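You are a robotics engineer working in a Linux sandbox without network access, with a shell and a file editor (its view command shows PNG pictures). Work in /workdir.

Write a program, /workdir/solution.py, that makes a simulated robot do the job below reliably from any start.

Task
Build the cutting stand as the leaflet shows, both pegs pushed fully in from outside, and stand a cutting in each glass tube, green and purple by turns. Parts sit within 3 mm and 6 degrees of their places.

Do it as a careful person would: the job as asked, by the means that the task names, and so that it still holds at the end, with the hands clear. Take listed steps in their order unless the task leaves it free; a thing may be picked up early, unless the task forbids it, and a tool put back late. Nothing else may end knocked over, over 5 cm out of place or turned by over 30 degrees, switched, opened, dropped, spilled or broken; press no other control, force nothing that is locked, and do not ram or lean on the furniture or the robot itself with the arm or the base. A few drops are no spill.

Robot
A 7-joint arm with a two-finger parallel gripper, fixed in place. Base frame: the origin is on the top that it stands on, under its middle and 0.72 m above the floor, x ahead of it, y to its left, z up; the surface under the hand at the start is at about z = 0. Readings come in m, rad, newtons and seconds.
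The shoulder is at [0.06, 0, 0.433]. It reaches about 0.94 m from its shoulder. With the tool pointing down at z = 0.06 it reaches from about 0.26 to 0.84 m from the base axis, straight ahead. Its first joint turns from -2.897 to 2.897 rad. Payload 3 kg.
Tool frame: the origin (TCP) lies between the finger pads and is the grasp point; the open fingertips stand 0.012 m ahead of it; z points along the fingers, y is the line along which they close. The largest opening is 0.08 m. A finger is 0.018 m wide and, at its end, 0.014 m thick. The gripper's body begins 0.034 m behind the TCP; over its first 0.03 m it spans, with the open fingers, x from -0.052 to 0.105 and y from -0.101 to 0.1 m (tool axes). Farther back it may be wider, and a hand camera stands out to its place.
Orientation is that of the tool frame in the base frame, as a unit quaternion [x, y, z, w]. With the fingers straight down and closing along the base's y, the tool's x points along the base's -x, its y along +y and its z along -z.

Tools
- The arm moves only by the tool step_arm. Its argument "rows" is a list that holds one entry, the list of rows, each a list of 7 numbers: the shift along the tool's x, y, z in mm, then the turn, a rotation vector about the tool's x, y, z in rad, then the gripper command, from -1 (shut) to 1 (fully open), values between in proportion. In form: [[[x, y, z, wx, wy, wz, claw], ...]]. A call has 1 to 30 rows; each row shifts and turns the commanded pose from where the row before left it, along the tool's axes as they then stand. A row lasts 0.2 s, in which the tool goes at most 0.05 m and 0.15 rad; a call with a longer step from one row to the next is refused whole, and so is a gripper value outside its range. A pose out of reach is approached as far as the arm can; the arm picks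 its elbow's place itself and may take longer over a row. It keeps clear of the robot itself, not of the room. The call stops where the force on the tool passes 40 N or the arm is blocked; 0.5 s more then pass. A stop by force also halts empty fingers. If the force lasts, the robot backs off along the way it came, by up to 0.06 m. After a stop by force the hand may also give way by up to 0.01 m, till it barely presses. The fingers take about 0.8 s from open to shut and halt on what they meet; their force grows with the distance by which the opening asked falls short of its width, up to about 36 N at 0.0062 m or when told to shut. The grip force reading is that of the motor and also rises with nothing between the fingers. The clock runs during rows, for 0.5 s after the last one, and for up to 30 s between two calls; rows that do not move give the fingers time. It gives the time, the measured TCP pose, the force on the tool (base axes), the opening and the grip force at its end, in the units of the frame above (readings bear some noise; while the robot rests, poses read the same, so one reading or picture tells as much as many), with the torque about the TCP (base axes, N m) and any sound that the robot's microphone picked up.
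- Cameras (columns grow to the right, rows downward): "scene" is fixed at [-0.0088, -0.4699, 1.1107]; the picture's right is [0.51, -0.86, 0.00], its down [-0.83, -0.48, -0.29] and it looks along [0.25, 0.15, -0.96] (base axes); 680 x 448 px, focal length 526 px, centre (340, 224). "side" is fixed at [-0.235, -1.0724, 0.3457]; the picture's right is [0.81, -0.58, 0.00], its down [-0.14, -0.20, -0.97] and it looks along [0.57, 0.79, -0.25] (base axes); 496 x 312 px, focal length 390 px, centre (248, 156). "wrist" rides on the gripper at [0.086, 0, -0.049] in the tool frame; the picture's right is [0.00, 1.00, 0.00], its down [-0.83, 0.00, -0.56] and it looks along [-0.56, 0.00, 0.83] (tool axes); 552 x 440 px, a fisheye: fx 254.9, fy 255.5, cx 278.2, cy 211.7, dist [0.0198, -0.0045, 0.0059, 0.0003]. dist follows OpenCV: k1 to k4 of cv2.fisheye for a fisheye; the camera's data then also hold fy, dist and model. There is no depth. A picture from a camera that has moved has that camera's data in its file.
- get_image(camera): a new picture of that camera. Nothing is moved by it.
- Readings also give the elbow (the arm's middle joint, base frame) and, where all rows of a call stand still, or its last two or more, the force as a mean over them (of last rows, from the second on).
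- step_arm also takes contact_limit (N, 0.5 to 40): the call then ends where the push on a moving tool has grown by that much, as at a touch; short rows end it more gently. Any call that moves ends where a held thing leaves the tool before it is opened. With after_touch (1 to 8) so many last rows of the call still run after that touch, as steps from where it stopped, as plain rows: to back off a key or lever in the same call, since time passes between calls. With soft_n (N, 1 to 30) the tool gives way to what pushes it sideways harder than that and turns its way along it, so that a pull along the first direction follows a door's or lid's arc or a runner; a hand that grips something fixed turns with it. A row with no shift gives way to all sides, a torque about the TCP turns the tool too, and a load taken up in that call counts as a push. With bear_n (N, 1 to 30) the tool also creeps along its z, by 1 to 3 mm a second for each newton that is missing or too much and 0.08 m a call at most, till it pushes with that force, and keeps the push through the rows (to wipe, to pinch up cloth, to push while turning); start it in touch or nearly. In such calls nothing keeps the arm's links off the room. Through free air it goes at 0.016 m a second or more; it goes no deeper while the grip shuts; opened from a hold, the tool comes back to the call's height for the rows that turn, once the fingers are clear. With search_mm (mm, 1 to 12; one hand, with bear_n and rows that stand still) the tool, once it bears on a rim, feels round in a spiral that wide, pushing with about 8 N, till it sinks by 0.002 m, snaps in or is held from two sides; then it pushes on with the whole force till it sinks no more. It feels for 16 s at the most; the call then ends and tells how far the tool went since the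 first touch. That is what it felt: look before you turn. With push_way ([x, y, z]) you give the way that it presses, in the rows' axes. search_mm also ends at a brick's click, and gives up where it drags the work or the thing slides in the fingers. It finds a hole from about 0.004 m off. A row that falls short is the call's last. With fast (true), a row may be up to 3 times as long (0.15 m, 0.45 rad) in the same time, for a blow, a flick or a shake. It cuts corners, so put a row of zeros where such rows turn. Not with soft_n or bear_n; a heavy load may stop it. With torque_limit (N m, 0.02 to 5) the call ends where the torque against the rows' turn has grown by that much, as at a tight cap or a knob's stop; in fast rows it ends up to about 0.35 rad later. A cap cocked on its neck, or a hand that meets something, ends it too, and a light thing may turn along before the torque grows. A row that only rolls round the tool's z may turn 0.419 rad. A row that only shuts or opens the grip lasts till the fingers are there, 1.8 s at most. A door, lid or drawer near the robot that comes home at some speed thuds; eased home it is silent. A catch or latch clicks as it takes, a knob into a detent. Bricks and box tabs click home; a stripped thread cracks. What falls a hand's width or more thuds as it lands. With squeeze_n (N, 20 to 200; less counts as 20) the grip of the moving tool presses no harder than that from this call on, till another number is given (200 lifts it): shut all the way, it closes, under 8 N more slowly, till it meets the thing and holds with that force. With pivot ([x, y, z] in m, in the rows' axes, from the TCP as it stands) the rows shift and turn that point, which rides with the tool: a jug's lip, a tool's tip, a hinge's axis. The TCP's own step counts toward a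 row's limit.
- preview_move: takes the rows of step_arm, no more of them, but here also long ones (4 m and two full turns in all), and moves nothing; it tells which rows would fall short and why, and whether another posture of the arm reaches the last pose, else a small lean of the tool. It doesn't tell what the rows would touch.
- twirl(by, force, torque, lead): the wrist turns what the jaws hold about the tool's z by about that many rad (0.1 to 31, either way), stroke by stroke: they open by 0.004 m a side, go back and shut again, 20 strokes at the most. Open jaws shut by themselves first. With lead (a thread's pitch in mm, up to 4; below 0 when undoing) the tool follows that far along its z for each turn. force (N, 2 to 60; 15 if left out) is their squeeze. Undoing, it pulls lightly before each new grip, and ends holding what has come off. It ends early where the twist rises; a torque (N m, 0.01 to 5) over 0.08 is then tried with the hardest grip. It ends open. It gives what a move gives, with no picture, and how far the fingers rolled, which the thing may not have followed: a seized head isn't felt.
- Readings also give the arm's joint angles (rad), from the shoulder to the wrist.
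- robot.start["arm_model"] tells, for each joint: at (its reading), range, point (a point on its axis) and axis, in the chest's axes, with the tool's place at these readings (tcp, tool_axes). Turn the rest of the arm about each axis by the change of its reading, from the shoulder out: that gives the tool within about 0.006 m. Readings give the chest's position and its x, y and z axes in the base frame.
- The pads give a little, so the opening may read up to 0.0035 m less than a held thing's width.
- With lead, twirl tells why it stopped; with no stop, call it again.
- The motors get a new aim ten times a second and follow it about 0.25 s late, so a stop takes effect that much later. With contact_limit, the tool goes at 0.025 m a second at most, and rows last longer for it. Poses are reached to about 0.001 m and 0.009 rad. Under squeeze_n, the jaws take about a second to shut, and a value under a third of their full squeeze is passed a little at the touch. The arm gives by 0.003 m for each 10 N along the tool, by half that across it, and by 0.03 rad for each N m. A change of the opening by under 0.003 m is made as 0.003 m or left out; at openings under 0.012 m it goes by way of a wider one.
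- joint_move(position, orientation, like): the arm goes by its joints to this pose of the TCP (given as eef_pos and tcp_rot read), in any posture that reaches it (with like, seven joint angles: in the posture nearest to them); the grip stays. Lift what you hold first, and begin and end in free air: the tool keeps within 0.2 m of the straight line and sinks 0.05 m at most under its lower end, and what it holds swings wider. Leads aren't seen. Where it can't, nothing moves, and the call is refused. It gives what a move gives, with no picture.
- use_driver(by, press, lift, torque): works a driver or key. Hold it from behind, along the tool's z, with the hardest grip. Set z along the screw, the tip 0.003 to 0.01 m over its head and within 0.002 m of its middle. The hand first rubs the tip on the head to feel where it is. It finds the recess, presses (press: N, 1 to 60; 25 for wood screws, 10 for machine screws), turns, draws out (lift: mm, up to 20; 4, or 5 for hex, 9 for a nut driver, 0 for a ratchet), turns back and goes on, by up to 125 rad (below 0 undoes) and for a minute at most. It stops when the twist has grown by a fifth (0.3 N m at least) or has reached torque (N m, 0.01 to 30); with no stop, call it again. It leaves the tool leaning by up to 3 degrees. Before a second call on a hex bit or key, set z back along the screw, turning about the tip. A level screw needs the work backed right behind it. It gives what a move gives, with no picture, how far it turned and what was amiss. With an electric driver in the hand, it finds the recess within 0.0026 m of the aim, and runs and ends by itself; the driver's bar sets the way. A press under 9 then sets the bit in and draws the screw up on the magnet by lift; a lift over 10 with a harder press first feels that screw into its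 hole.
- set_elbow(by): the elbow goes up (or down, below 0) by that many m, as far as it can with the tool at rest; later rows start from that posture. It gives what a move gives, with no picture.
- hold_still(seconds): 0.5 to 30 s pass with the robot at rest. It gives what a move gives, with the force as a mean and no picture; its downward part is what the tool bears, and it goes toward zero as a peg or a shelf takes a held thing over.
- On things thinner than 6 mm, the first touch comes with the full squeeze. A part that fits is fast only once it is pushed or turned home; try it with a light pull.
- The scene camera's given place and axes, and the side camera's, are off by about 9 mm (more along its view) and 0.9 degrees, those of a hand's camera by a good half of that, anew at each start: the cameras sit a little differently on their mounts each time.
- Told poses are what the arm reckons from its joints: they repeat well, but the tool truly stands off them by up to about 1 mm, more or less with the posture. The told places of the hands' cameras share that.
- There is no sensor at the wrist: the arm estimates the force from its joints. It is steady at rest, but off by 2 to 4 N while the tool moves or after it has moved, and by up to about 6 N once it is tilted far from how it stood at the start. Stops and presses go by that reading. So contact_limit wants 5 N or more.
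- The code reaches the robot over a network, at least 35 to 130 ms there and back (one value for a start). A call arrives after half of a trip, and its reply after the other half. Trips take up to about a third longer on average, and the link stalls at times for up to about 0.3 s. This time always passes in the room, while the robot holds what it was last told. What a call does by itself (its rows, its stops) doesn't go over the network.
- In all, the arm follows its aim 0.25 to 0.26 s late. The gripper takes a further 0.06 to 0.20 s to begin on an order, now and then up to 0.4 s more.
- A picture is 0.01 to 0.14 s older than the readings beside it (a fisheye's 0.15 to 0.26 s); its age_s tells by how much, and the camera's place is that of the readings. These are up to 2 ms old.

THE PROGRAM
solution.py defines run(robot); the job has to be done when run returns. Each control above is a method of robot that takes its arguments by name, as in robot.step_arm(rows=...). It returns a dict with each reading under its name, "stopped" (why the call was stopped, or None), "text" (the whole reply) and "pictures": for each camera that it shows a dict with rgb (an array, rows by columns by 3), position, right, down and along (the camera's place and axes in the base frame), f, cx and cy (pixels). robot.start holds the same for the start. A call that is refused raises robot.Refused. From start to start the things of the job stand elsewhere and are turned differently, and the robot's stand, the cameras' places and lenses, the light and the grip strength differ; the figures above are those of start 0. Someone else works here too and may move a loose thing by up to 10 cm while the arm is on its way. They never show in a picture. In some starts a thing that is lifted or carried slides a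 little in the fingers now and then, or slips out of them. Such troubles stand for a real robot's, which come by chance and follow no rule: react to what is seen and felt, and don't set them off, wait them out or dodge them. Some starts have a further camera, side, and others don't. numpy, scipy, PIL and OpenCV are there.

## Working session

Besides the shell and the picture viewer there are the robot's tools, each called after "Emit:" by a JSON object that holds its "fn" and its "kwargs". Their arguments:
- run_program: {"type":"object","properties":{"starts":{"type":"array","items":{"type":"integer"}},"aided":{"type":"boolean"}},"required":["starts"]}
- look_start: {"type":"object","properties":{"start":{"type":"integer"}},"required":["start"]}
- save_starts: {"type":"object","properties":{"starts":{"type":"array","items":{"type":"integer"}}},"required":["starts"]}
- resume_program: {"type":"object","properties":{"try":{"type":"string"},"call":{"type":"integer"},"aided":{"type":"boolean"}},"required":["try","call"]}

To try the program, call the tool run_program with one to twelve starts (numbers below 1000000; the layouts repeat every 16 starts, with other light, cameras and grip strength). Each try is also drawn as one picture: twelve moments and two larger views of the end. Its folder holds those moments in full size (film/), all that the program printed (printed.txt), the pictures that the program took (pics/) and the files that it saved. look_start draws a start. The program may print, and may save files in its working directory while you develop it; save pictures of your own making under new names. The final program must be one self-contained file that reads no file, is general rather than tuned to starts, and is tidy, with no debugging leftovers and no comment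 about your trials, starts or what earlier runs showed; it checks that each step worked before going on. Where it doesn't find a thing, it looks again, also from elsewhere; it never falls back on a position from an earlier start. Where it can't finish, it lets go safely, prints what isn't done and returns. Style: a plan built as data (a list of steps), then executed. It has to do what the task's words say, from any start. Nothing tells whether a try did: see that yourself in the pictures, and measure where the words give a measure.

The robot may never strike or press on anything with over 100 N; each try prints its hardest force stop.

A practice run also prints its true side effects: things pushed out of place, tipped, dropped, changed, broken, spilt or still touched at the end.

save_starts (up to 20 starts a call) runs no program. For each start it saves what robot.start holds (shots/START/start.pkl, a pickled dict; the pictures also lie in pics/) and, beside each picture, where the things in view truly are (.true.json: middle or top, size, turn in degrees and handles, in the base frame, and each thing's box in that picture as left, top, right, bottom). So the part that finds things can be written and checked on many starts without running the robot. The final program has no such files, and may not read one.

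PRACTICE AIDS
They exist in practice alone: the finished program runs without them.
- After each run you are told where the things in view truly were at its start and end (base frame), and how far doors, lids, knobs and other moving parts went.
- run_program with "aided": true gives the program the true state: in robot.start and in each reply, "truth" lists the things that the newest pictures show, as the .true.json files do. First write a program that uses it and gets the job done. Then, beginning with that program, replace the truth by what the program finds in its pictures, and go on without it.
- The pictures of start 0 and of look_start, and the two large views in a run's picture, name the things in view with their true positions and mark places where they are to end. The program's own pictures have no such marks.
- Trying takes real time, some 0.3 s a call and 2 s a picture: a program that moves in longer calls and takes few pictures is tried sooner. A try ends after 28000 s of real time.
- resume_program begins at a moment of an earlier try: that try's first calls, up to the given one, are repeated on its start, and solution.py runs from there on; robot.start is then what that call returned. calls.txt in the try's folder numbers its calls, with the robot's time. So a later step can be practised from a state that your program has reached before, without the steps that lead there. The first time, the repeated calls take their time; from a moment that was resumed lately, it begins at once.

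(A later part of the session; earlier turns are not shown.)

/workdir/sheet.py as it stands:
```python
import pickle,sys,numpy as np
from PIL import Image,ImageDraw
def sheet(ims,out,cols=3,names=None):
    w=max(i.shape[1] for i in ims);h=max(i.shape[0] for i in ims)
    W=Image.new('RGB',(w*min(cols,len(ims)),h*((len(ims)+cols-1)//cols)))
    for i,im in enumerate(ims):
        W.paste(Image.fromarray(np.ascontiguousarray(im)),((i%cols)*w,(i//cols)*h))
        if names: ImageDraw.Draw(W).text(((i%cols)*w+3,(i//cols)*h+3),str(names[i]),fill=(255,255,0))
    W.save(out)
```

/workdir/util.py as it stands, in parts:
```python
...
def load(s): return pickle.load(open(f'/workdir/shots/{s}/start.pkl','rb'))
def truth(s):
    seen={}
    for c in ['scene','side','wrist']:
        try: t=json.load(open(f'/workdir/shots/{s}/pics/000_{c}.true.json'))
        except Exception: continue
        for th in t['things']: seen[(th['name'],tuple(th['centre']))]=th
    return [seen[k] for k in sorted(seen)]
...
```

```bash
cd /workdir && cat src/75_work.py src/80_job.py src/90_run.py devtail.py restore.py mkres.py t14.py
```

```text
# ---------------------------------------------------------------- taking and putting

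PLACED = spread([2, 2, 1.2], [0.25, 0.25, 1])           # the stand, as a close picture may show it
IN_HAND = spread([2.5, 0.5, 2.5], [0.5, 2.5, 0.5])      # a held part, in the tool's axes
PLAY = {"end": spread([0.4, 0.4, 0.2], [0.3, 0.6, 1]), "rail": spread([0.4, 0.4, 0.2], [0.5, 0.1, 0.15]),
        "peg": spread([2, 0.4, 0.4], [4, 2, 2]), "tube": spread([0.6, 0.6, 0.5], [0.5, 0.5, 1])}
TIPS = {"end": [(0, 0, -TENON)], "rail": [(-END_AT, 0, -5), (END_AT, 0, -5)], "peg": [(24, 0, 0)],
        "tube": [(0, 0, 0)], "cutting": [(0, 0, 0)]}    # the points that go in first
PECKS = [(0, 0), (0, 0), (0.6, 0), (-0.6, 0), (0, 0.7), (0, -0.7), (1.2, 0), (-1.2, 0), (0.6, 0.7), (-0.6, -0.7),
         (0.6, -0.7), (-0.6, 0.7)]                      # mm by which one try after another is set off


def in_axes(T, wide):
    """A spread, as seen from the axes T."""
    return np.sqrt(wide.reshape(2, 3) ** 2 @ T[:3, :3] ** 2).ravel()


class Worker:
    """Takes parts and puts them in their places."""

    def __init__(self, bench):
        self.bench, self.arm, self.base = bench, bench.arm, bench.base
        self.homes = {}     # where each placed part belongs, in the base's axes

    def recognise(self, part, views):
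        """Measures where a loose part rests; tells whether it shows there."""
        wide = in_axes(part.at(), spread([3, 3, 1], [0.7, 0.7, 4]))
        match = fit(views, [(part, part.T, wide)], self.bench.bodies, (8, 5, 3, 2))[part]
        note("recognise", part.name, match, show(part.T))  # dev
        return match.share > 0.5 and match.count > 4

    def measure(self, part=None):
        """Looks, and measures the stand with what is on it and the part in the hand."""
        view, bench = self.arm.look(), self.bench
        free = [(self.base, bench.levelled(self.base), PLACED)]
        free += [(body, home, PLAY[body.kind]) for body, home in self.homes.items() if body.kind in PLAY]
        if part:
            free.append((part, part.T, in_axes(part.T, IN_HAND)))
        found = fit([view], free, bench.bodies, (6, 4, 2, 2))
        note("measure", {b.name: (round(m.share, 2), m.count) for b, m in found.items() if m.count},  # dev
             "base", show(self.base.T), "held", show(part.T) if part else "")  # dev
        return found

    def fetch(self, take):
        arm, part, grip = self.arm, take.part, take.grip
        self.bench.go(take.q)
        arm.jaws(grip.width + SPARE[part.kind] * MM)
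        if not self.recognise(part, [arm.look()]):
            raise Trouble(f"the {part.name} isn't where it was")
        tool = part.at() @ grip.T
        if not arm.glide(shifted(tool, take.approach + [0 * EZ]), touch=12):
            raise Trouble(f"the hand didn't get to the {part.name}")
        arm.jaws(0, 25 if part.kind == "tube" else 200)
        note("width", arm.width, "off", show(inv(tool) @ arm.T))  # dev
        if abs(arm.width + 0.001 - grip.width) > 0.003:
            raise Trouble(f"the fingers missed the {part.name}")
        T = inv(arm.T) @ part.at()
        ideal = inv(grip.T)
        part.parent, part.T = arm.hand, moved(ideal, (T[:3, 3] - ideal[:3, 3]) * [1, 0, 1])
        if not arm.glide(shifted(arm.T, take.lift), touch=12):
            raise Trouble(f"the {part.name} didn't come free")

    def misses(self, part, goal):
        """How far the part's tips are from where they'd be at a goal, in the base's axes."""
        tips = np.array(TIPS[part.kind]) * MM
        return carry(inv(self.base.T) @ part.at(), tips) - carry(goal, tips)

    def tool_for(self, part, goal):
        return self.base.T @ goal @ inv(part.T)

    def insert(self, part, goal, axis, mouths):
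        """Brings the held part home along an axis, past the mouths of the holes that lie so far from its goal."""
        arm, across = self.arm, np.array([v for v in np.eye(3) if abs(v @ axis) < 0.5])
        for mouth in mouths:
            for peck in PECKS:
                aim = moved(goal, np.array(peck) * MM @ across)
                above, inside = moved(aim, (mouth + 3) * MM * axis), moved(aim, (mouth - 6) * MM * axis)
                for _ in range(4):
                    target = self.tool_for(part, above)
                    back = moved(target, 0.003 * self.base.T[:3, :3] @ axis)
                    arm.glide([back, back, target], touch=10, rest=True)
                    self.measure(part)
                    off = self.misses(part, above)
                    note("  above", mouth, peck, (off / MM).round(2).tolist(), show(inv(above) @ inv(self.base.T) @ part.at())[3:])  # dev
                    if np.abs(off @ across.T).max() < 0.25 * MM:
                        break
                arm.glide([self.tool_for(part, inside)], touch=7, rest=True)
                self.measure(part)
                off = self.misses(part, inside)
                note("  inside", (off / MM).round(2).tolist(), arm.force)  # dev
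                if (off @ axis).max() < 3.5 * MM:
                    break
            else:
                raise Trouble(f"the {part.name} doesn't go in")
        way = -(self.misses(part, goal) @ axis).mean() - 1.5 * MM
        arm.glide([moved(arm.T, way * self.base.T[:3, :3] @ axis)], touch=8, rest=True)
        self.measure(part)
        off = self.misses(part, goal)
        note("  home", (off / MM).round(2).tolist(), arm.force)  # dev
        if (off @ axis).max() > 1.5 * MM:
            raise Trouble(f"the {part.name} doesn't go home")

    def place(self, part, grip, seat, step):
        arm, bench = self.arm, self.bench
        put = Planner(bench, part).best_put(grip._replace(T=inv(part.T)), seat)
        if put is None:
            raise Trouble(f"no way to put the {part.name}")
        goal = inv(self.base.T) @ put.goal
        bench.go(put.q)
        self.measure(part)
        way = np.array(step.way) * MM
        if len(way) > 1:
            arm.glide([self.tool_for(part, moved(goal, shift)) for shift in way], touch=10)
        self.insert(part, goal, unit(way[-1]), step.mouths)
        arm.jaws(grip.width + SPARE[part.kind] * MM)
        part.ride(self.base)
        self.homes[part] = goal
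        arm.glide(shifted(arm.T, put.retreat), touch=10)
        self.measure()
        note("placed", part.name, show(inv(goal) @ part.T))  # dev


# ---------------------------------------------------------------- the job

# A step: which part, its place in the base's axes, the way there as shifts in mm, and how far before its place it
# meets the mouth of a hole.
Step = collections.namedtuple("Step", "part place way mouths")
PLAN = [
    *[Step("end", spot(x, 0, 0), [(0, 0, 50)], [TENON]) for x in (END_AT, -END_AT)],
    Step("lower rail", spot(0, 0, LOW_SEAT + 5), [(0, 0, 105)], [END_TOP - LOW_SEAT, TOP_SEAT - LOW_SEAT]),
    Step("top rail", spot(0, 0, TOP_SEAT + 5), [(0, 0, 63)], [END_TOP - TOP_SEAT]),
    *[Step("peg", spot(side * 123.9, 0, PEG_HEIGHT, 90 + 90 * side), [(side * 34, 0, 35), (side * 34, 0, 0)], [23])
      for side in (1, -1)],
    *[Step("tube", spot(x, 0, -CUP_DEPTH), [(0, 0, 105)], [TOP_SEAT + RAIL_THICK + CUP_DEPTH]) for x in HOLES],
]


def seat_of(step, kind, base):
    """The poses in which a part fills a step's place, and the way there, in the base frame."""
    if kind == "peg":
        turns = pose(turn=np.outer(np.arange(4) * np.pi / 2, EX))
    else:
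        turns = turned(np.arange(0, 360, 15 if kind == "tube" else 180) * DEG)
    return Seat(lambda grip: (base @ step.place @ turns, np.zeros(len(turns))), list(np.array(step.way) * MM @ base[:3, :3].T))


def carry_out(worker, step):
    bench = worker.bench
    loose = [part for part in bench.parts if part.name == step.part and part not in worker.homes]
    seat = seat_of(step, loose[0].kind, bench.base.T)
    takes = [take for take in (Planner(bench, part).best_take(seat) for part in loose) if take]
    if not takes:
        raise Trouble(f"no way to take a {step.part}")
    take = min(takes, key=lambda take: take.cost)
    note("take", take.part.name, round(take.cost, 1), show(take.grip.T))  # dev
    worker.fetch(take)
    worker.place(take.part, take.grip, seat, step)


def run(robot):
    bench = Bench(Arm(robot))
    bench.survey()
    if bench.base.T[:2, 0] @ bench.base.T[:2, 3] < 0:
        bench.base.T = bench.base.T @ turned(np.pi)
    worker = Worker(bench)
    for step in PLAN:
        checkpoint(worker, step)  # dev
        carry_out(worker, step)


# dev recorder
import pickle as _pickle, time as _time, traceback as _tb
np.set_printoptions(precision=2, suppress=True, linewidth=200)
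_S = {'n': 0, 'bench': None, 't': 0}
def show(T): return np.concatenate([T[:3, 3] * 1000, Rotation.from_matrix(T[:3, :3]).as_euler('xyz', degrees=True)]).round(2)
def _state(bench):
    every = list(dict.fromkeys(bench.bodies + bench.parts))
    return dict(bodies=[(b.name, b.kind, b.colour, b.at().copy(), b.T.copy(), b.parent.name if b.parent else None) for b in every],
                mounts={k: m.T.copy() for k, m in bench.arm.mounts.items()}, tool=bench.arm.T.copy())
def note(*a):
    print(f'[{_S["n"]}]', *a, flush=True)
    if _S['bench'] is not None:
        with open('notes.pkl', 'ab') as f: _pickle.dump((_S['n'], str(a[0]), _state(_S['bench'])), f)
def checkpoint(worker, step):
    _S['bench'] = worker.bench
    note('=== step', step[0], 't', _S['t'], 'cpu', round(_time.process_time()))
class _Rec:
    def __init__(s, r):
        s.r, s.start, s.Refused, s.f = r, r.start, r.Refused, open('rec.pkl', 'wb')
        _pickle.dump(('start', {}, dict(r.start)), s.f)
    def __getattr__(s, name):
        def call(**kw):
            _S['n'] += 1
            try:
                out = getattr(s.r, name)(**kw)
            except s.Refused as e:
                _pickle.dump((name, kw, str(e)), s.f); s.f.flush(); print(f'  [{_S["n"]}] REFUSED {name}: {e}'); raise
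            _pickle.dump((name, kw, dict(out)), s.f); s.f.flush()
            _S['t'] = out.get('time_s', _S['t'])
            if name != 'get_image' and out.get('stopped'): print(f'  [{_S["n"]}] t={out.get("time_s")} {name} stopped: {out["stopped"]} F={out.get("force")}')
            if name != 'get_image' and 'sound' in out.get('text', ''): print(f'  [{_S["n"]}]', [l for l in out['text'].split('\n') if 'sound' in l])
            return out
        return call
_run = run
def run(robot):
    t = _time.time()
    try:
        _run(_Rec(robot))
    except Exception:
        print(_tb.format_exc())
    print('real', round(_time.time() - t), 'cpu', round(_time.process_time()))
def restore(robot):
    r = robot.hold_still(seconds=0.5)
    robot.start = dict(r); robot.start['pictures'] = {c: robot.get_image(camera=c)['pictures'][c] for c in ('wrist', 'scene')}
    arm = Arm(robot); bench = Bench(arm); w = Worker(bench)
    for k, T in _STATE['mounts'].items(): arm.mounts[k].T = T
    pool = [bench.board, bench.tray, bench.base, bench.leaflet, bench.counter] + bench.parts
    by = {'hand': arm.hand, 'board': bench.board, 'tray': bench.tray, 'base': bench.base, None: None}
    for name, kind, col, W, T, par in _STATE['bodies']:
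        if name in ('table', 'mounting'): continue
        c = [b for b in pool if b.name == name]
        if c: b = c[0]; pool.remove(b)
        else: b = Body(name, cutting_shape(), kind=kind, colour=col); bench.parts.append(b)
        b.T, b.parent = T, by[par]; bench.bodies.append(b)
        if par == 'hand': arm.opening = _STATE.get('opening', 0)
    if 'homes' in _STATE:
        for k, T in _STATE['homes']: w.homes[bench.bodies[k]] = T
    else:
        for b in bench.parts:
            if b.parent is bench.base:
                opts = [g for s in PLAN if s.part == b.name for g in seat_of(s, b.kind, np.eye(4)).goals(None)[0]]
                w.homes[b] = min(opts, key=lambda g: gap(g, b.T)[0] + 0.05 * gap(g, b.T)[1])
    _S['bench'] = bench; _S['worker'] = w
    return w
def _run(robot):
    go(restore(robot))
def truths(robot, cams=('wrist', 'scene')):
    out = {}
    for c in cams:
        for t in robot.get_image(camera=c).get('truth', []):
            out[(t['name'], tuple(t['centre']))] = t
    return list(out.values())
"""python mkres.py run n extra.py : dev build that restores the bench as noted at call n, then runs go(worker) of extra.py"""
import sys,pickle,base64,subprocess,glob
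run,n,extra=sys.argv[1],int(sys.argv[2]),sys.argv[3]
f=open(sorted(glob.glob(f'/workdir/runs/{run}*/notes.pkl'))[0],'rb'); N=[]
while True:
    try: N.append(pickle.load(f))
    except Exception: break
st=[x for x in N if x[0]<=n][-1]
print('state from note',st[0],st[1])
code=f'''
import base64 as _b64
_STATE=_pickle.loads(_b64.b64decode({base64.b64encode(pickle.dumps(st[2]))!r}))
'''+open('/workdir/restore.py').read()+open(extra).read()
open('/tmp/extra_res.py','w').write(code)
subprocess.run(['/workdir/build.sh','dev','/tmp/extra_res.py'])
from dev import *
def seat_for(b,kind,T,way):
    B=b.base.T
    def goals(grip):
        if kind in('end','rail'): return B@T@turned(np.array([0,np.pi])),np.zeros(2)
        if kind=='peg': return B@T@pose(turn=np.outer(np.arange(4)*np.pi/2,EX)),np.zeros(4)
        yaws=np.arange(24)*15*DEG
        if kind=='tube': return B@T@turned(yaws),np.zeros(24)
        low=grip.T[2,3]/MM-fingertip(np.degrees(np.arccos(-grip.T[2,2])))
        up=max(0,117-low)
        ups=np.repeat([up,up+25],24); yaws=np.tile(yaws,2)
        return B@T@pose(np.outer(ups*MM,EZ),np.outer(yaws,EZ)),ups/40+1.5*np.sin(yaws)**2
    return Seat(goals,[B[:3,:3]@w for w in way])
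V=lambda *a:[np.array(x)*MM for x in a]
STEPS=[('end',spot(x,0,0),V((0,0,50))) for x in (118,-118)]+[('lower rail',spot(0,0,29),V((0,0,105))),('top rail',spot(0,0,71),V((0,0,63)))]
STEPS+=[('peg',spot(s*123.9,0,84.3,90+90*s),V((s*34,0,35),(s*34,0,0))) for s in (1,-1)]
STEPS+=[('tube',spot(x,0,-3),V((0,0,105))) for x in HOLES]
STEPS+=[(c+' cutting',spot(x,0,-1),V((0,0,125))) for x,c in zip(HOLES,['green','purple']*3)]
def setup(s):
    b,views=surveyed(s)
    if (b.base.T[:2,0]@b.base.T[:2,3])<0: b.base.T=b.base.T@turned(np.pi)
    for col,T in pickle.load(open(f'v/cut{s}.pkl','rb'))[:]:
        if sum(p.colour==col for p in b.parts)<(3 if col=='green' else 2):
            k=Body(col+' cutting',cutting_shape(),T,kind='cutting',colour=col); b.parts.append(k); b.bodies.append(k)
    return b
if __name__=='__main__':
  for s in map(int,sys.argv[1:]):
    b=setup(s); print('start',s)
    for name,T,way in STEPS:
        t=time.time(); loose=[p for p in b.parts if p.name==name and p.parent is not b.base]
        seat=seat_for(b,loose[0].kind,T,way)
        res=[Planner(b,p).best_take(seat) for p in loose[:1 if name=='tube' else 3]]
        ok=[r for r in res if r]
        if not ok: print('  ',name,'NONE',round(time.time()-t,1)); p=loose[0]; p.parent=b.base; p.T=T; continue
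        r=min(ok,key=lambda r:r.cost); p=r.part; put=Planner(b,p).best_put(r.grip,seat)
        tl=lambda X:round(np.degrees(np.arccos(-X[2,2])))
        print('  ',name,[round(x.cost,1) if x else None for x in res],'grip',(r.grip.T[:3,3]*1e3).round(),round(r.grip.width*1e3),'tilt',tl(p.at()@r.grip.T),tl(put.goal@r.grip.T),'cam',(put.goal@r.grip.T)[2,0].round(1),'lift',len(r.lift),'put',round(put.cost,1),show(inv(b.base.T)@put.goal)[[2,5]],round(time.time()-t,1),'s',flush=True)
        p.parent=b.base; p.put(put.goal)
        if p.kind=='cutting': p.T[2,3]=-.001
```

```bash
cd /workdir && cat dev.py ov.py x1.py; ls runs; ls runs/008_start5 | head -30
```

```text
import glob,pickle,sys,json,time
_src=''.join(open(f).read() for f in sorted(glob.glob('/workdir/src/*.py')))
exec(compile(_src,'solution_dev','exec'))
from sheet import sheet
from PIL import Image
np.set_printoptions(precision=3,suppress=True,linewidth=170)
def draw(view,bodies,others=(),zoom=2,gain=1.0,flip=True,crop=None):
    im=cv2.resize(np.clip(view.rgb*gain,0,255).astype(np.uint8),None,fx=zoom,fy=zoom,interpolation=cv2.INTER_CUBIC)
    for b in bodies:
        P=view.edges(b,list(bodies)+list(others))
        held=b.chain()[-1].name=='hand'
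        if getattr(b,'colour',None) is not None:
            P=np.array([[0,0,z] for z in range(0,158,6)]+[[0,y,132] for y in (-34,-22,-10,10,22,34)])*MM
            P=np.repeat(carry(b.at(view.tool),P)[:,None],5,1)
        if not len(P): continue
        uv=(view.project(P)+.5)*zoom-.5
        for u in uv[:,2]:
            if np.abs(u).max()<1e4: cv2.circle(im,tuple(int(x*16) for x in u),12 if zoom>1 else 6,(255,0,0) if held or getattr(b,'colour',None) else (0,255,0),-1,cv2.LINE_AA,4)
    if crop is not None: im=im[crop[1]*zoom:crop[3]*zoom,crop[0]*zoom:crop[2]*zoom]
    return im[::-1,::-1] if flip and view.dist is not None else im
def toolof(o):
    T=pose(o['eef_pos']); T[:3,:3]=Rotation.from_quat(o['tcp_rot']).as_matrix(); return T
def P(x,y,z,yaw): return pose([x,y,z],[0,0,yaw*DEG])
def show(T): return np.concatenate([T[:3,3]*1000,Rotation.from_matrix(T[:3,:3]).as_euler('xyz',degrees=True)]).round(2)
def orth(view,T,xr,yr,res,grid=10,gain=1.0):
    """plane z=0 of pose T; ranges in mm; y up"""
    from PIL import ImageDraw
    xs=np.arange(xr[0],xr[1],res);ys=np.arange(yr[1],yr[0],-res)
    X,Y=np.meshgrid(xs,ys)
    uv=view.project(carry(T,np.stack([X,Y,0*X],-1)*MM)).astype(np.float32)
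    im=np.clip(cv2.remap(view.rgb,uv[...,0],uv[...,1],cv2.INTER_CUBIC)*gain,0,255).astype(np.uint8)
    if grid:
        I=Image.fromarray(im);D=ImageDraw.Draw(I,'RGBA')
        for x in np.arange(np.ceil(xr[0]/grid)*grid,xr[1],grid):
            c=(x-xr[0])/res; D.line([(c,0),(c,len(ys))],fill=(0,255,255,45)); D.text((c+1,0),f'{x:.0f}',fill=(255,255,0))
        for y in np.arange(np.ceil(yr[0]/grid)*grid,yr[1],grid):
            c=(yr[1]-y)/res; D.line([(0,c),(len(xs),c)],fill=(0,255,255,45)); D.text((0,c),f'{y:.0f}',fill=(255,255,0))
        im=np.array(I)
    return im
def true_bodies(s):
    from util import truth
    t=truth(s); g=lambda n:[x for x in t if x['name']==n]
    out={}
    b=g('cutting stand base')[0]; out['base']=Body('base',base_shape(),P(*b['centre'][:2],.022,b['yaw']))
    lo=np.array(g('lower rail')[0]['centre']); 
    if g('top rail'): y=unit((np.array(g('top rail')[0]['centre'])-lo)*[1,1,0])
    else: y=unit((lo-np.array(b['centre']))*[1,1,0])
    yw=g('lower rail')[0]['yaw']
    if heading((yw+90)*DEG)@y<0: yw+=180
    T=P(lo[0],lo[1],0,yw); out['tray']=Body('tray',tray_shape(),T)
    out['low']=Body('low',rail_shape(40.6),T@pose([0,0,.02])); out['top']=Body('top',rail_shape(28.8),T@pose([0,.087,.02]))
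    for k,x in enumerate((5,85)): out[f'end{k}']=Body('end',end_shape(),T@P(x*MM,-.09,.026,90))
    for k,x in enumerate((-112,-67)): out[f'peg{k}']=Body('peg',peg_shape(),T@P(x*MM,-.0926,.015,90))
    tb=np.array([x['centre'] for x in g('glass tube')]); c=tb.mean(0); x=unit(tb[-1]-tb[0])
    if x@(c-lo)<0: x=-x
    T=frame([c[0],c[1],0],EZ,x); out['board']=Body('board',board_shape(),T)
    for k in range(5):
        out[f'tube{k}']=Body('tube',tube_shape(),T@pose([(k-2)*.05,0,.008]))
    return out
def records(run):
    f=open(sorted(glob.glob(f'/workdir/runs/{run}*/rec.pkl'))[0],'rb'); out=[]
    while True:
        try: out.append(pickle.load(f))
        except Exception: return out
class EndOfReplay(BaseException): pass
class Replay:
    class Refused(Exception): pass
    def __init__(s,run,stop=None):
        s.L=records(run); s.start=s.L[0][2]; s.n=0; s.stop=stop
    def __getattr__(s,name):
        def call(**kw):
            s.n+=1
            if s.n>=len(s.L) or (s.stop and s.n>s.stop): raise EndOfReplay()
            n,k,o=s.L[s.n]
            if n!=name: print('DIVERGED at',s.n,n,name); raise EndOfReplay()
            if isinstance(o,str): raise s.Refused(o)
            return o
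        return call
RUNS={0:'005_start0',7:'005_start7',**{s:f'006_start{s}' for s in (1,2,3,4,5,6,8)},**{s:f'007_start{s}' for s in range(9,16)}}
class PicArm(Arm):
    """plays back only the pictures of a run"""
    def __init__(s,run):
        s.L=records(run)
        class R: start=s.L[0][2]
        Arm.__init__(s,R)
        s.pics={c:[o for n,k,o in s.L[1:] if n=='get_image' and k['camera']==c] for c in ('wrist','scene')}
        s.prev={id(o):p for (_,_,p),(n,k,o) in zip(s.L,s.L[1:])}
    def glide(s,*a,**k): return True
    def look(s,camera='wrist'):
        o=s.pics[camera].pop(0); r=o
        while 'eef_pos' not in r: r=s.prev[id(r)]
        s._note(r); v=s._view(camera,o['pictures'][camera]); s.hand.T=v.tool; return v
class PicBench(Bench):
    def look_at(s,*a,**k): return s.arm.look()
def surveyed(s):
    """bench with saved survey result and the survey's views"""
    b=PicBench(PicArm(RUNS[s])); a=b.arm
    T,M=pickle.load(open(f'/workdir/v/survey{s}.pkl','rb'))
    for n in T: getattr(b,n).T=T[n]
    for k in M: a.mounts[k].T=M[k]
    for x in (b.board,b.tray,b.base): b.bodies+=b.group(x)
    b.bodies.append(b.leaflet)
    views=[a.look() for _ in range(len(a.pics['wrist']))]
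    a.look('scene'); views.append(a.look('scene'))
    return b,views
def tile(ims,cols):
    h=max(i.shape[0] for i in ims); w=max(i.shape[1] for i in ims)
    out=np.zeros((h*-(-len(ims)//cols),w*cols,3),np.uint8)
    for k,i in enumerate(ims): out[k//cols*h:k//cols*h+i.shape[0],k%cols*w:k%cols*w+i.shape[1]]=i
    return out
def save(im,name): Image.fromarray(np.ascontiguousarray(im)).save(f'/workdir/v/{name}.png')
def note(*a): pass
SHAPES={'table':table_shape,'mounting':mounting_shape,'board':board_shape,'tray':tray_shape,'base':base_shape,'leaflet':leaflet_shape,'counter':counter_shape,
 'lower rail':lambda:rail_shape(40.6),'top rail':lambda:rail_shape(28.8),'end':end_shape,'peg':peg_shape,'tube':tube_shape,'green cutting':cutting_shape,'purple cutting':cutting_shape}
def notes(run):
    f=open(sorted(glob.glob(f'/workdir/runs/{run}*/notes.pkl'))[0],'rb'); out=[]
    while True:
        try: out.append(pickle.load(f))
        except Exception: return out
@functools.lru_cache(2)
def run_data(run): return records(run),notes(run)
def view_at(run,n,mounts):
    L,_=run_data(run)
    while L[n][0]!='get_image': n-=1
    m=n
    while isinstance(L[m][2],str) or 'eef_pos' not in L[m][2]: m-=1
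    cam=L[n][1]['camera']; mt=Mount(); mt.T=mounts.get(cam,np.eye(4))
    return View(L[n][2]['pictures'][cam],mt,toolof(L[m][2]),round(L[m][2]['width'],3))
def state_at(run,n,first=True):
    """view of the picture at or before call n, and the bodies as noted first at or after n"""
    L,N=run_data(run); c=[x for x in N if x[0]>=n]; st=c[0][2] if first else [x for x in c if x[0]==c[0][0]][-1][2]
    v=view_at(run,n,st['mounts']); hand=Body('hand',None,v.tool); B=[]
    for name,kind,col,W,T,par in st['bodies']:
        if name not in SHAPES: continue
        b=Body(name,SHAPES[name](),W,kind=kind,colour=col); b.par=par
        if par=='hand': b.parent=hand; b.T=T
        B.append(b)
    for b in B:
        if b.par and b.par!='hand': b.ride([x for x in B if x.name==b.par][0])
    return v,B
from dev import *
run=sys.argv[1]; ims=[]; zoom=2; crop=None; cols=2; raw=False
for a in sys.argv[2:]:
    if a[0]=='z': zoom=int(a[1:]); continue
    if a[0]=='c': crop=list(map(int,a[1:].split(','))); continue
    if a[0]=='k': cols=int(a[1:]); continue
    if a=='raw': raw=not raw; continue
    if a[0]=='@': run=a[1:]; continue
    v,B=state_at(run,int(a))
    sh=[b for b in B if b.kind in('base','end','rail','peg','tube','cutting','board','tray')]
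    im=np.ascontiguousarray(draw(v,[] if raw else sh,[b for b in B if b not in sh],zoom,gain=min(2.5,110/np.median(v.rgb)),crop=crop))
    cv2.putText(im,a,(8,25),0,.8,(255,255,0),2); ims.append(im)
save(tile(ims,cols),'ov')
def go(w):
    arm, b = w.arm, w.bench
    arm.opening = 0.03
    arm.glide([moved(arm.T, 0.1 * EZ)], rest=True)
    T0 = arm.T.copy()
    def series(tag, rows, n, **kw):
        T0 = arm.T.copy(); acc = np.eye(4); out = []
        for k in range(n):
            arm._send([np.array(r, float) * [MM, MM, MM, 1, 1, 1] for r in rows] + [np.zeros(6)] * 2, **kw)
            for r in rows: acc = acc @ pose(np.array(r[:3]) * MM, r[3:])
            out.append(twist(inv(T0 @ acc) @ arm.T) / [MM, MM, MM, DEG, DEG, DEG])
        print(tag); print(np.array(out).T.round(2))
    series('zero', [[0] * 6], 5)
    series('z+2', [[0, 0, 2, 0, 0, 0]], 14)
    series('y+.2', [[0, .2, 0, 0, 0, 0]], 14)
    series('z-10', [[0, 0, -10, 0, 0, 0]], 10)
    series('up down', [[0, 0, -10, 0, 0, 0], [0, 0, 10, 0, 0, 0]], 8)
    series('z+6 touch', [[0, 0, 6, 0, 0, 0]], 10, contact_limit=8)
    print(arm.robot.hold_still(seconds=0.5)['text'])
002_start0
003_start7
004_start0
005_start0
005_start7
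006_start1
006_start2
006_start3
006_start4
006_start5
006_start6
006_start8
007_start10
007_start11
007_start12
007_start13
007_start14
007_start15
007_start9
008_start14
008_start3
008_start5
008_start7
009_start14
010_start14
011_start14
012_start14
calls.txt
film
film.png
notes.pkl
pics
printed.txt
rec.pkl
solution.py
```

View /workdir/start0/pics/000_scene.png

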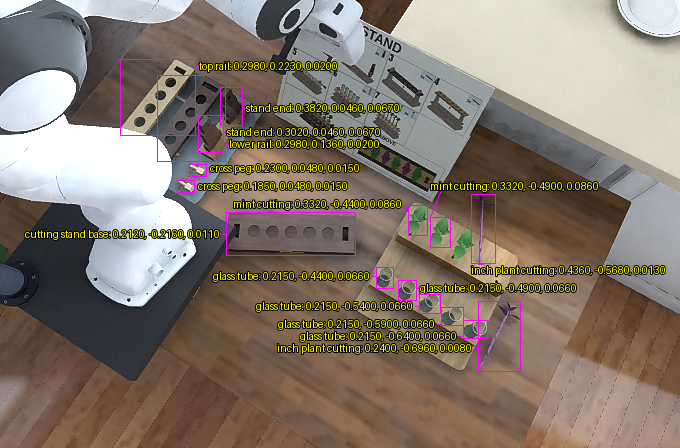

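```bash
cd /workdir && cat t12.py t13.py t21.py; sed -n 1,200p util.py | head -50; python - <<'E'
import pickle
from util import truth
for s in range(16):
    c=pickle.load(open(f'v/cut{s}.pkl','rb'))
    t=truth(s)
    print(s,[k[0][0] for k in c],sum('mint' in x['name'] for x in t),sum('inch' in x['name'] for x in t))
E
cat runs/008_start7/printed.txt | head -70
```

```text
from dev import *
from util import truth
for s in map(int,sys.argv[1:]):
    b,views=surveyed(s); t=time.time(); tb=true_bodies(s)
    c=carry(b.board.T,[0,.13,.05]); cs=[]
    for col in ('green','purple'): cs+=find_cuttings(col,views[3:8],b.bodies,c,.42,[b.board.T@spot(x,115,8) for x in RACK_HOLES])
    tr=[x for x in truth(s) if 'cutting' in x['name'] and 'base' not in x['name']]
    print('start',s,len(cs),round(time.time()-t,1))
    for k in cs:
        m=carry(k.T,MIDDLE[:3,3]); d=min((np.array(x['centre'])-m for x in tr),key=np.linalg.norm)
        print('  ',k.colour,(m*1e3).round(),'err',(d*1e3).round(1),'end z',round(k.T[2,3]*1e3,1),'head z',round(carry(k.T,[0,0,.138])[2]*1e3,1),'leaf slope',round(np.degrees(np.arcsin(abs(k.T[2,1])))))
    save(tile([draw(v,cs,zoom=2)[100:,100:1000] for v in views[4:8]],2),f'board{s}')
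    pickle.dump([(k.colour,k.T) for k in cs],open(f'v/cut{s}.pkl','wb'))
from dev import *
ims=[]
for s in map(int,sys.argv[1:]):
    b,views=surveyed(s); cs=[]
    for col,T in pickle.load(open(f'v/cut{s}.pkl','rb')):
        k=Body('c',cutting_shape(),T); k.colour=col; cs.append(k)
    for v in views[3:8]:
        ims.append(draw(v,cs,zoom=1,gain=1.3)[70:370,90:470])
    for v in views[3:8]:
        ims.append(np.clip(np.dstack([tint(v,'purple'),tint(v,'green'),tint(v,'purple')])[::-1,::-1][70:370,90:470]*255,0,255).astype(np.uint8))
save(tile(ims,5),'tints')
from dev import *
SHOVES = mixes([steps(20, 1), steps(5, 1), 0], [0, 0, steps(1.5, 0.5)])
SLIDES = mixes([steps(6, 1.5), 0, steps(6, 1.5)], [0, steps(12, 0.5), 0])
IN_HAND = spread([0.35, 0.3, 0.35], [0.3, 0.3, 0.3])
run=sys.argv[1]
for n in map(int,sys.argv[2:]):
    v,B=state_at(run,n); base=[b for b in B if b.name=='base'][0]; held=[b for b in B if b.par=='hand']
    t=time.time(); out=[]
    for p in held:
        T0=p.T.copy(); m,j=track(p,p.T,in_axes(p.T,IN_HAND),inv(p.T)@SLIDES@p.T,[v],B); out+=[p.name,round(m.share,2),m.count,j,show(p.T)-show(T0)]
    T0=base.T.copy(); L=turned(yaw_of(base.T))@spot(0,0,22); L[:2,3]=base.T[:2,3]
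    m,j=track(base,L,PLACED,SHOVES,[v],B,[(b,b.T,PLAY[b.kind]) for b in B if b.parent is base])
    print(n,*out,'| stand',round(m.share,2),m.count,j,show(inv(T0)@base.T),round(time.time()-t,2))
import numpy as np, pickle, json, cv2
from PIL import Image
def load(s): return pickle.load(open(f'/workdir/shots/{s}/start.pkl','rb'))
def truth(s):
    seen={}
    for c in ['scene','side','wrist']:
        try: t=json.load(open(f'/workdir/shots/{s}/pics/000_{c}.true.json'))
        except Exception: continue
        for th in t['things']: seen[(th['name'],tuple(th['centre']))]=th
    return [seen[k] for k in sorted(seen)]
def Rc(p): return np.array([p['right'],p['down'],p['along']],float)
def ray(p,uv):
    uv=np.asarray(uv,float)
    x=(uv[...,0]-p['cx'])/p['f']; y=(uv[...,1]-p['cy'])/p.get('fy',p['f'])
    if p.get('model')=='fisheye':
        td=np.hypot(x,y); k=p['dist']; t=td.copy()
        for _ in range(10): t=td/(1+k[0]*t**2+k[1]*t**4+k[2]*t**6+k[3]*t**8)
        s=np.sin(t)/np.maximum(td,1e-9); d=np.stack([x*s,y*s,np.cos(t)],-1)
    else:
        d=np.stack([x,y,np.ones_like(x)],-1); d/=np.linalg.norm(d,axis=-1,keepdims=True)
    return d@Rc(p)
def proj(p,P):
    c=(np.asarray(P,float)-p['position'])@Rc(p).T
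    if p.get('model')=='fisheye':
        r=np.hypot(c[...,0],c[...,1]); t=np.arctan2(r,c[...,2]); k=p['dist']
        s=t*(1+k[0]*t**2+k[1]*t**4+k[2]*t**6+k[3]*t**8)/np.maximum(r,1e-9)
    else: s=1/c[...,2]
    return np.stack([p['cx']+p['f']*c[...,0]*s,p['cy']+p.get('fy',p['f'])*c[...,1]*s],-1)
def onz(p,uv,z):
    d=ray(p,uv); o=np.asarray(p['position']); return o+d*((z-o[2])/d[...,2])[...,None]
def tri(obs):
    A=np.zeros((3,3));b=np.zeros(3)
    for p,uv in obs:
        d=ray(p,uv);M=np.eye(3)-np.outer(d,d);A+=M;b+=M@np.asarray(p['position'])
    return np.linalg.solve(A,b)
from scipy.spatial.transform import Rotation as Rot
from PIL import ImageDraw
def ortho(p,O,ex,ey,xr,yr,res,grid=None,gain=1.0):
    """image with columns along ex and rows along ey; ranges in mm"""
    xs=np.arange(xr[0],xr[1],res);ys=np.arange(yr[0],yr[1],res)
    X,Y=np.meshgrid(xs,ys)
    P=np.asarray(O)+(X[...,None]*np.asarray(ex)+Y[...,None]*np.asarray(ey))/1000
    uv=proj(p,P).astype(np.float32)
    im=cv2.remap(p['rgb'],uv[...,0],uv[...,1],cv2.INTER_CUBIC)
    im=np.clip(im.astype(float)*gain,0,255).astype(np.uint8)
    if grid:
        I=Image.fromarray(im);D=ImageDraw.Draw(I,'RGBA')
        for x in np.arange(np.ceil(xr[0]/grid)*grid,xr[1],grid):
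            c=(x-xr[0])/res; D.line([(c,0),(c,len(ys))],fill=(0,255,255,50)); D.text((c+1,0),f'{x:.0f}',fill=(255,255,0))
        for y in np.arange(np.ceil(yr[0]/grid)*grid,yr[1],grid):
0 ['g', 'g', 'g', 'p', 'p'] 2 2
1 ['g', 'g', 'g', 'p', 'p'] 2 2
2 ['g', 'g', 'g', 'p', 'p'] 2 2
3 ['g', 'g', 'g', 'p', 'p'] 2 2
4 ['g', 'g', 'g', 'p', 'p'] 2 2
5 ['g', 'g', 'g', 'p', 'p'] 2 2
6 ['g', 'g', 'g', 'p', 'p'] 2 2
7 ['g', 'g', 'g', 'p', 'p'] 2 2
8 ['g', 'g', 'g', 'p', 'p'] 2 2
9 ['g', 'g', 'g', 'p', 'p'] 2 2
10 ['g', 'g', 'g', 'p', 'p'] 2 2
11 ['g', 'g', 'g', 'p', 'p'] 2 2
12 ['g', 'g', 'g', 'g', 'p', 'p'] 2 2
13 ['g', 'g', 'g', 'p', 'p'] 2 2
14 ['g', 'g', 'g', 'p', 'p'] 2 2
15 ['g', 'g', 'g', 'p', 'p'] 2 2
[27] === step end t 58.8 cpu 28
[27] take end 0.0 [  0.   0.  86. 180.   0.  90.]
[31] recognise end Match(share=0.8933377899229527, count=66) [ 85.33 -89.64  25.41  -0.04   0.1   90.07]
[33] width 0.0119 off [ 0.53 -0.87 -0.47  0.09  0.04  0.11]
[38] measure {'end': (0.73, 68), 'base': (0.85, 176)} base [345.94  53.28  22.47  -0.09   0.05  40.79] held [ -1.29  -0.17  86.1  179.53  -0.19  89.72]
[40] measure {'end': (0.81, 67), 'base': (0.82, 171)} base [345.75  53.49  22.83  -0.     0.01  40.76] held [ -0.97  -0.04  85.94 179.52  -0.12  89.69]
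[40]   above 18.0 (0, 0) [[-0.41, -0.29, 0.26]] [-0.01 -0.14  0.14]
[42] measure {'end': (0.81, 67), 'base': (0.83, 173)} base [345.66  53.48  22.71  -0.12   0.1   40.78] held [ -0.99  -0.02  85.93 179.52  -0.12  89.61]
[42]   above 18.0 (0, 0) [[0.09, -0.18, 0.06]] [-0.12 -0.07  0.2 ]
  [43] t=91.6 step_arm stopped: stopped in row 2: the force on the tool changed by as much as was asked; the commanded pose now lies on the row's line, as far along as the tool got F=[-0.7, -0.1, -0.5]
[45] measure {'end': (0.84, 67), 'base': (0.82, 173)} base [345.98  53.61  22.81   0.02   0.06  40.79] held [ -1.32   0.19  85.59 179.39   0.01  89.61]
[45]   inside [[0.32, -0.65, 5.91]] [-1.3 -0.2  0.1]
[47] measure {'end': (0.81, 67), 'base': (0.83, 172)} base [345.97  53.55  22.57  -0.14   0.09  40.85] held [ -1.43   0.13  85.64 179.38  -0.04  89.51]
[47]   above 18.0 (0, 0) [[0.04, -0.46, 0.18]] [-0.    0.05  0.2 ]
[49] measure {'end': (0.82, 67), 'base': (0.85, 174)} base [345.77  53.38  22.69  -0.09   0.07  40.8 ] held [ -1.46   0.11  85.61 179.33  -0.05  89.5 ]
[49]   above 18.0 (0, 0) [[-0.25, 1.06, 0.05]] [-0.39 -0.29 -0.21]
[51] measure {'end': (0.81, 67), 'base': (0.82, 171)} base [345.88  53.37  22.91  -0.01   0.01  40.69] held [ -1.44   0.08  85.59 179.31  -0.06  89.51]
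[51]   above 18.0 (0, 0) [[0.36, 0.4, 0.02]] [0.26 0.18 0.34]
[53] measure {'end': (0.8, 67), 'base': (0.83, 172)} base [345.75  53.6   22.79  -0.03   0.03  40.77] held [ -1.38   0.08  85.65 179.43  -0.07  89.49]
[53]   above 18.0 (0, 0) [[-0.38, -0.8, -0.08]] [-0.01 -0.11 -0.21]
[55] measure {'end': (0.84, 67), 'base': (0.82, 173)} base [346.27  53.5   22.64  -0.03   0.08  40.63] held [ -1.25   0.13  85.47 179.29  -0.05  89.45]
[55]   inside [[-0.41, 0.33, 0.15]] [ 0.4  0.6 -0.2]
  [56] t=102.8 step_arm stopped: stopped in row 4: the force on the tool changed by as much as was asked; the commanded pose now lies on the row's line, as far along as the tool got F=[-0.1, 0.6, 1.5]
[58] measure {'end': (0.84, 65), 'base': (0.85, 167)} base [345.87  53.4   22.85  -0.03   0.02  40.6 ] held [ -1.64   0.17  85.13 178.88  -0.02  89.52]
[58]   home [[-0.29, 1.01, -0.06]] [-0.2  0.6  1. ]
[62] measure {'end': (0.83, 66), 'base': (0.84, 173)} base [346.28  53.19  22.64  -0.08   0.04  40.63] held 
[62] placed end [ 0.07 -0.03  0.01 -0.01  0.05 -0.73]
[62] === step end t 109.0 cpu 29
[62] take end 1.2 [  0.   0.  86. 180.   0.  90.]
[65] recognise end Match(share=0.9024356192711628, count=66) [  5.43 -90.18  25.42   0.1    0.03  89.52]
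[67] width 0.0119 off [ 0.23 -0.37  0.38 -0.04 -0.01 -0.08]
  [69] REFUSED joint_move: it found no way there; nothing moved
  [71] REFUSED joint_move: it found no way there; nothing moved
  [72] REFUSED joint_move: it found no way there; nothing moved
  [74] REFUSED joint_move: it found no way there; nothing moved
  [75] REFUSED joint_move: it found no way there; nothing moved
[79] measure {'end': (0.8, 56), 'base': (0.87, 158)} base [346.08  54.47  22.34   0.11  -0.01  40.55] held [ -0.16   0.11  84.9  179.85  -0.12  90.02]
[81] measure {'end': (0.84, 33), 'base': (0.86, 155)} base [346.49  54.05  22.55   0.2   -0.07  40.51] held [  -0.17    0.11   85.53 -179.58   -0.01   90.16]
[81]   above 18.0 (0, 0) [[0.64, 0.01, -0.63]] [ 0.56 -0.18 -0.17]
[83] measure {'end': (0.84, 34), 'base': (0.86, 155)} base [346.18  54.11  22.67   0.19  -0.07  40.52] held [  -0.26    0.08   86.02 -179.28    0.     90.25]
[83]   above 18.0 (0, 0) [[0.02, 0.04, -0.85]] [ 0.18 -0.13  0.25]
[85] measure {'end': (0.85, 23), 'base': (0.88, 153)} base [346.33  53.99  22.97   0.17  -0.06  40.5 ] held [  -0.31    0.06   86.32 -179.06    0.03   90.34]
[85]   inside [[-0.61, -0.5, -0.55]] [-0.3  1.6 -0.3]
[87] measure {'end': (0.91, 14), 'base': (0.84, 150)} base [346.43  54.1   22.91   0.21  -0.12  40.5 ] held [   0.06   -0.01   86.16 -178.66   -0.01   90.36]
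[87]   home [[-0.2, 0.54, -0.82]] [ 0.5  1.  -0.8]
[91] measure {'end': (0.79, 70), 'base': (0.84, 155)} base [346.11  54.3   22.18   0.14  -0.1   40.51] held 
[91] placed end [-0.12  0.01 -0.03 -0.01 -0.15 -0.09]
[91] === step lower rail t 151.4 cpu 30
[91] take lower rail 1.4 [-24.     0.     6.03 180.   -20.   180.  ]
[95] recognise lower rail Match(share=0.9194587940718696, count=167) [ 0.06  0.16 20.1  -0.03  0.    0.01]
[97] width 0.0556 off [ 0.05 -0.52  0.14 -0.09 -0.26 -0.21]
[102] measure {'lower rail': (0.91, 111), 'end': (1.0, 2), 'base': (0.95, 32)} base [346.42  53.7   22.16   0.    -0.05  40.6 ] held [ -24.9     0.21   -2.48 -179.9    19.67 -179.95]
[104] measure {'lower rail': (0.89, 111), 'end': (0.97, 10), 'base': (0.97, 33)} base [346.41  53.86  21.79  -0.08  -0.03  40.46] held [ -24.97    0.22   -2.37 -179.79   19.58 -179.96]
[104]   above 77.0 (0, 0) [[-0.28, -1.17, 0.94], [-0.29, 0.13, -0.45]] [0.35 0.34 0.32]
[106] measure {'lower rail': (0.9, 111), 'end': (0.97, 10), 'base': (0.97, 33)} base [346.66  53.89  22.02  -0.05  -0.08  40.44] held [ -24.95    0.21   -2.39 -179.77   19.61 -179.96]
[106]   above 77.0 (0, 0) [[0.25, -0.7, -0.12], [0.24, 0.66, -0.35]] [-0.05  0.06  0.33]
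[108] measure {'lower rail': (0.89, 111), 'end': (0.97, 10), 'base': (0.97, 33)} base [346.56  53.83  22.07  -0.03  -0.05  40.46] held [ -24.96    0.22   -2.36 -179.73   19.58 -179.95]
[108]   above 77.0 (0, 0) [[0.01, 0.33, 0.17], [0.0, -0.5, -0.24]] [-0.02  0.1  -0.2 ]
[110] measure {'lower rail': (0.9, 111), 'end': (0.96, 10), 'base': (0.97, 34)} base [346.69  53.78  22.02  -0.05  -0.07  40.45] held [ -24.98    0.2    -2.32 -179.75   19.56 -179.94]
[110]   above 77.0 (0, 0) [[-0.16, 0.39, -0.42], [-0.17, -0.46, 0.48]] [ 0.29 -0.22 -0.21]
[112] measure {'lower rail': (0.41, 110), 'end': (0.88, 8), 'base': (0.94, 30)} base [346.56  54.05  21.75  -0.06  -0.02  40.38] held [ -26.7     0.02   -0.45 -179.85   17.57  179.9 ]
[112]   inside [[0.64, -1.1, 1.98], [0.5, 0.32, -6.06]] [1.1 1.5 0.9]
  [113] t=184.0 step_arm stopped: stopped in row 1: the force on the tool changed by as much as was asked; the commanded pose now lies on the row's line, as far along as the tool got F=[0.8, 2.5, -2.4]
[115] measure {'lower rail': (0.52, 111), 'end': (0.88, 11), 'base': (0.94, 30)} base [345.96  54.13  22.07  -0.07  -0.06  40.47] held [-27.16  -0.07  -0.34 179.98  15.48 179.6 ]
[115]   above 42.0 (0, 0) [[2.43, -1.74, 30.52], [1.9, 0.39, 14.91]] [-0.2   3.79  0.52]
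[117] measure {'lower rail': (0.86, 90), 'end': (0.42, 26), 'base': (0.97, 32)} base [346.19  54.32  22.34  -0.05  -0.09  40.48] held [ -25.31    0.25   -1.29 -179.7    14.46 -179.93]
[117]   above 42.0 (0, 0) [[-2.49, 1.44, 4.12], [-2.56, 0.04, -1.68]] [-0.14  1.41 -0.34]
[119] measure {'lower rail': (0.86, 94), 'end': (0.74, 30), 'base': (0.98, 29)} base [346.05  54.17  21.84  -0.02  -0.08  40.4 ] held [ -25.17    0.28   -1.5  -179.58   14.6  -179.94]
[119]   above 42.0 (0, 0) [[-0.33, -0.08, 0.36], [-0.33, -0.66, 1.74]] [ 0.05 -0.34 -0.14]
[121] measure {'lower rail': (0.85, 95), 'end': (0.83, 28), 'base': (0.93, 31)} base [346.14  54.26  21.9   -0.06  -0.07  40.48] held [ -25.25    0.26   -1.44 -179.47   14.56 -179.94]
```

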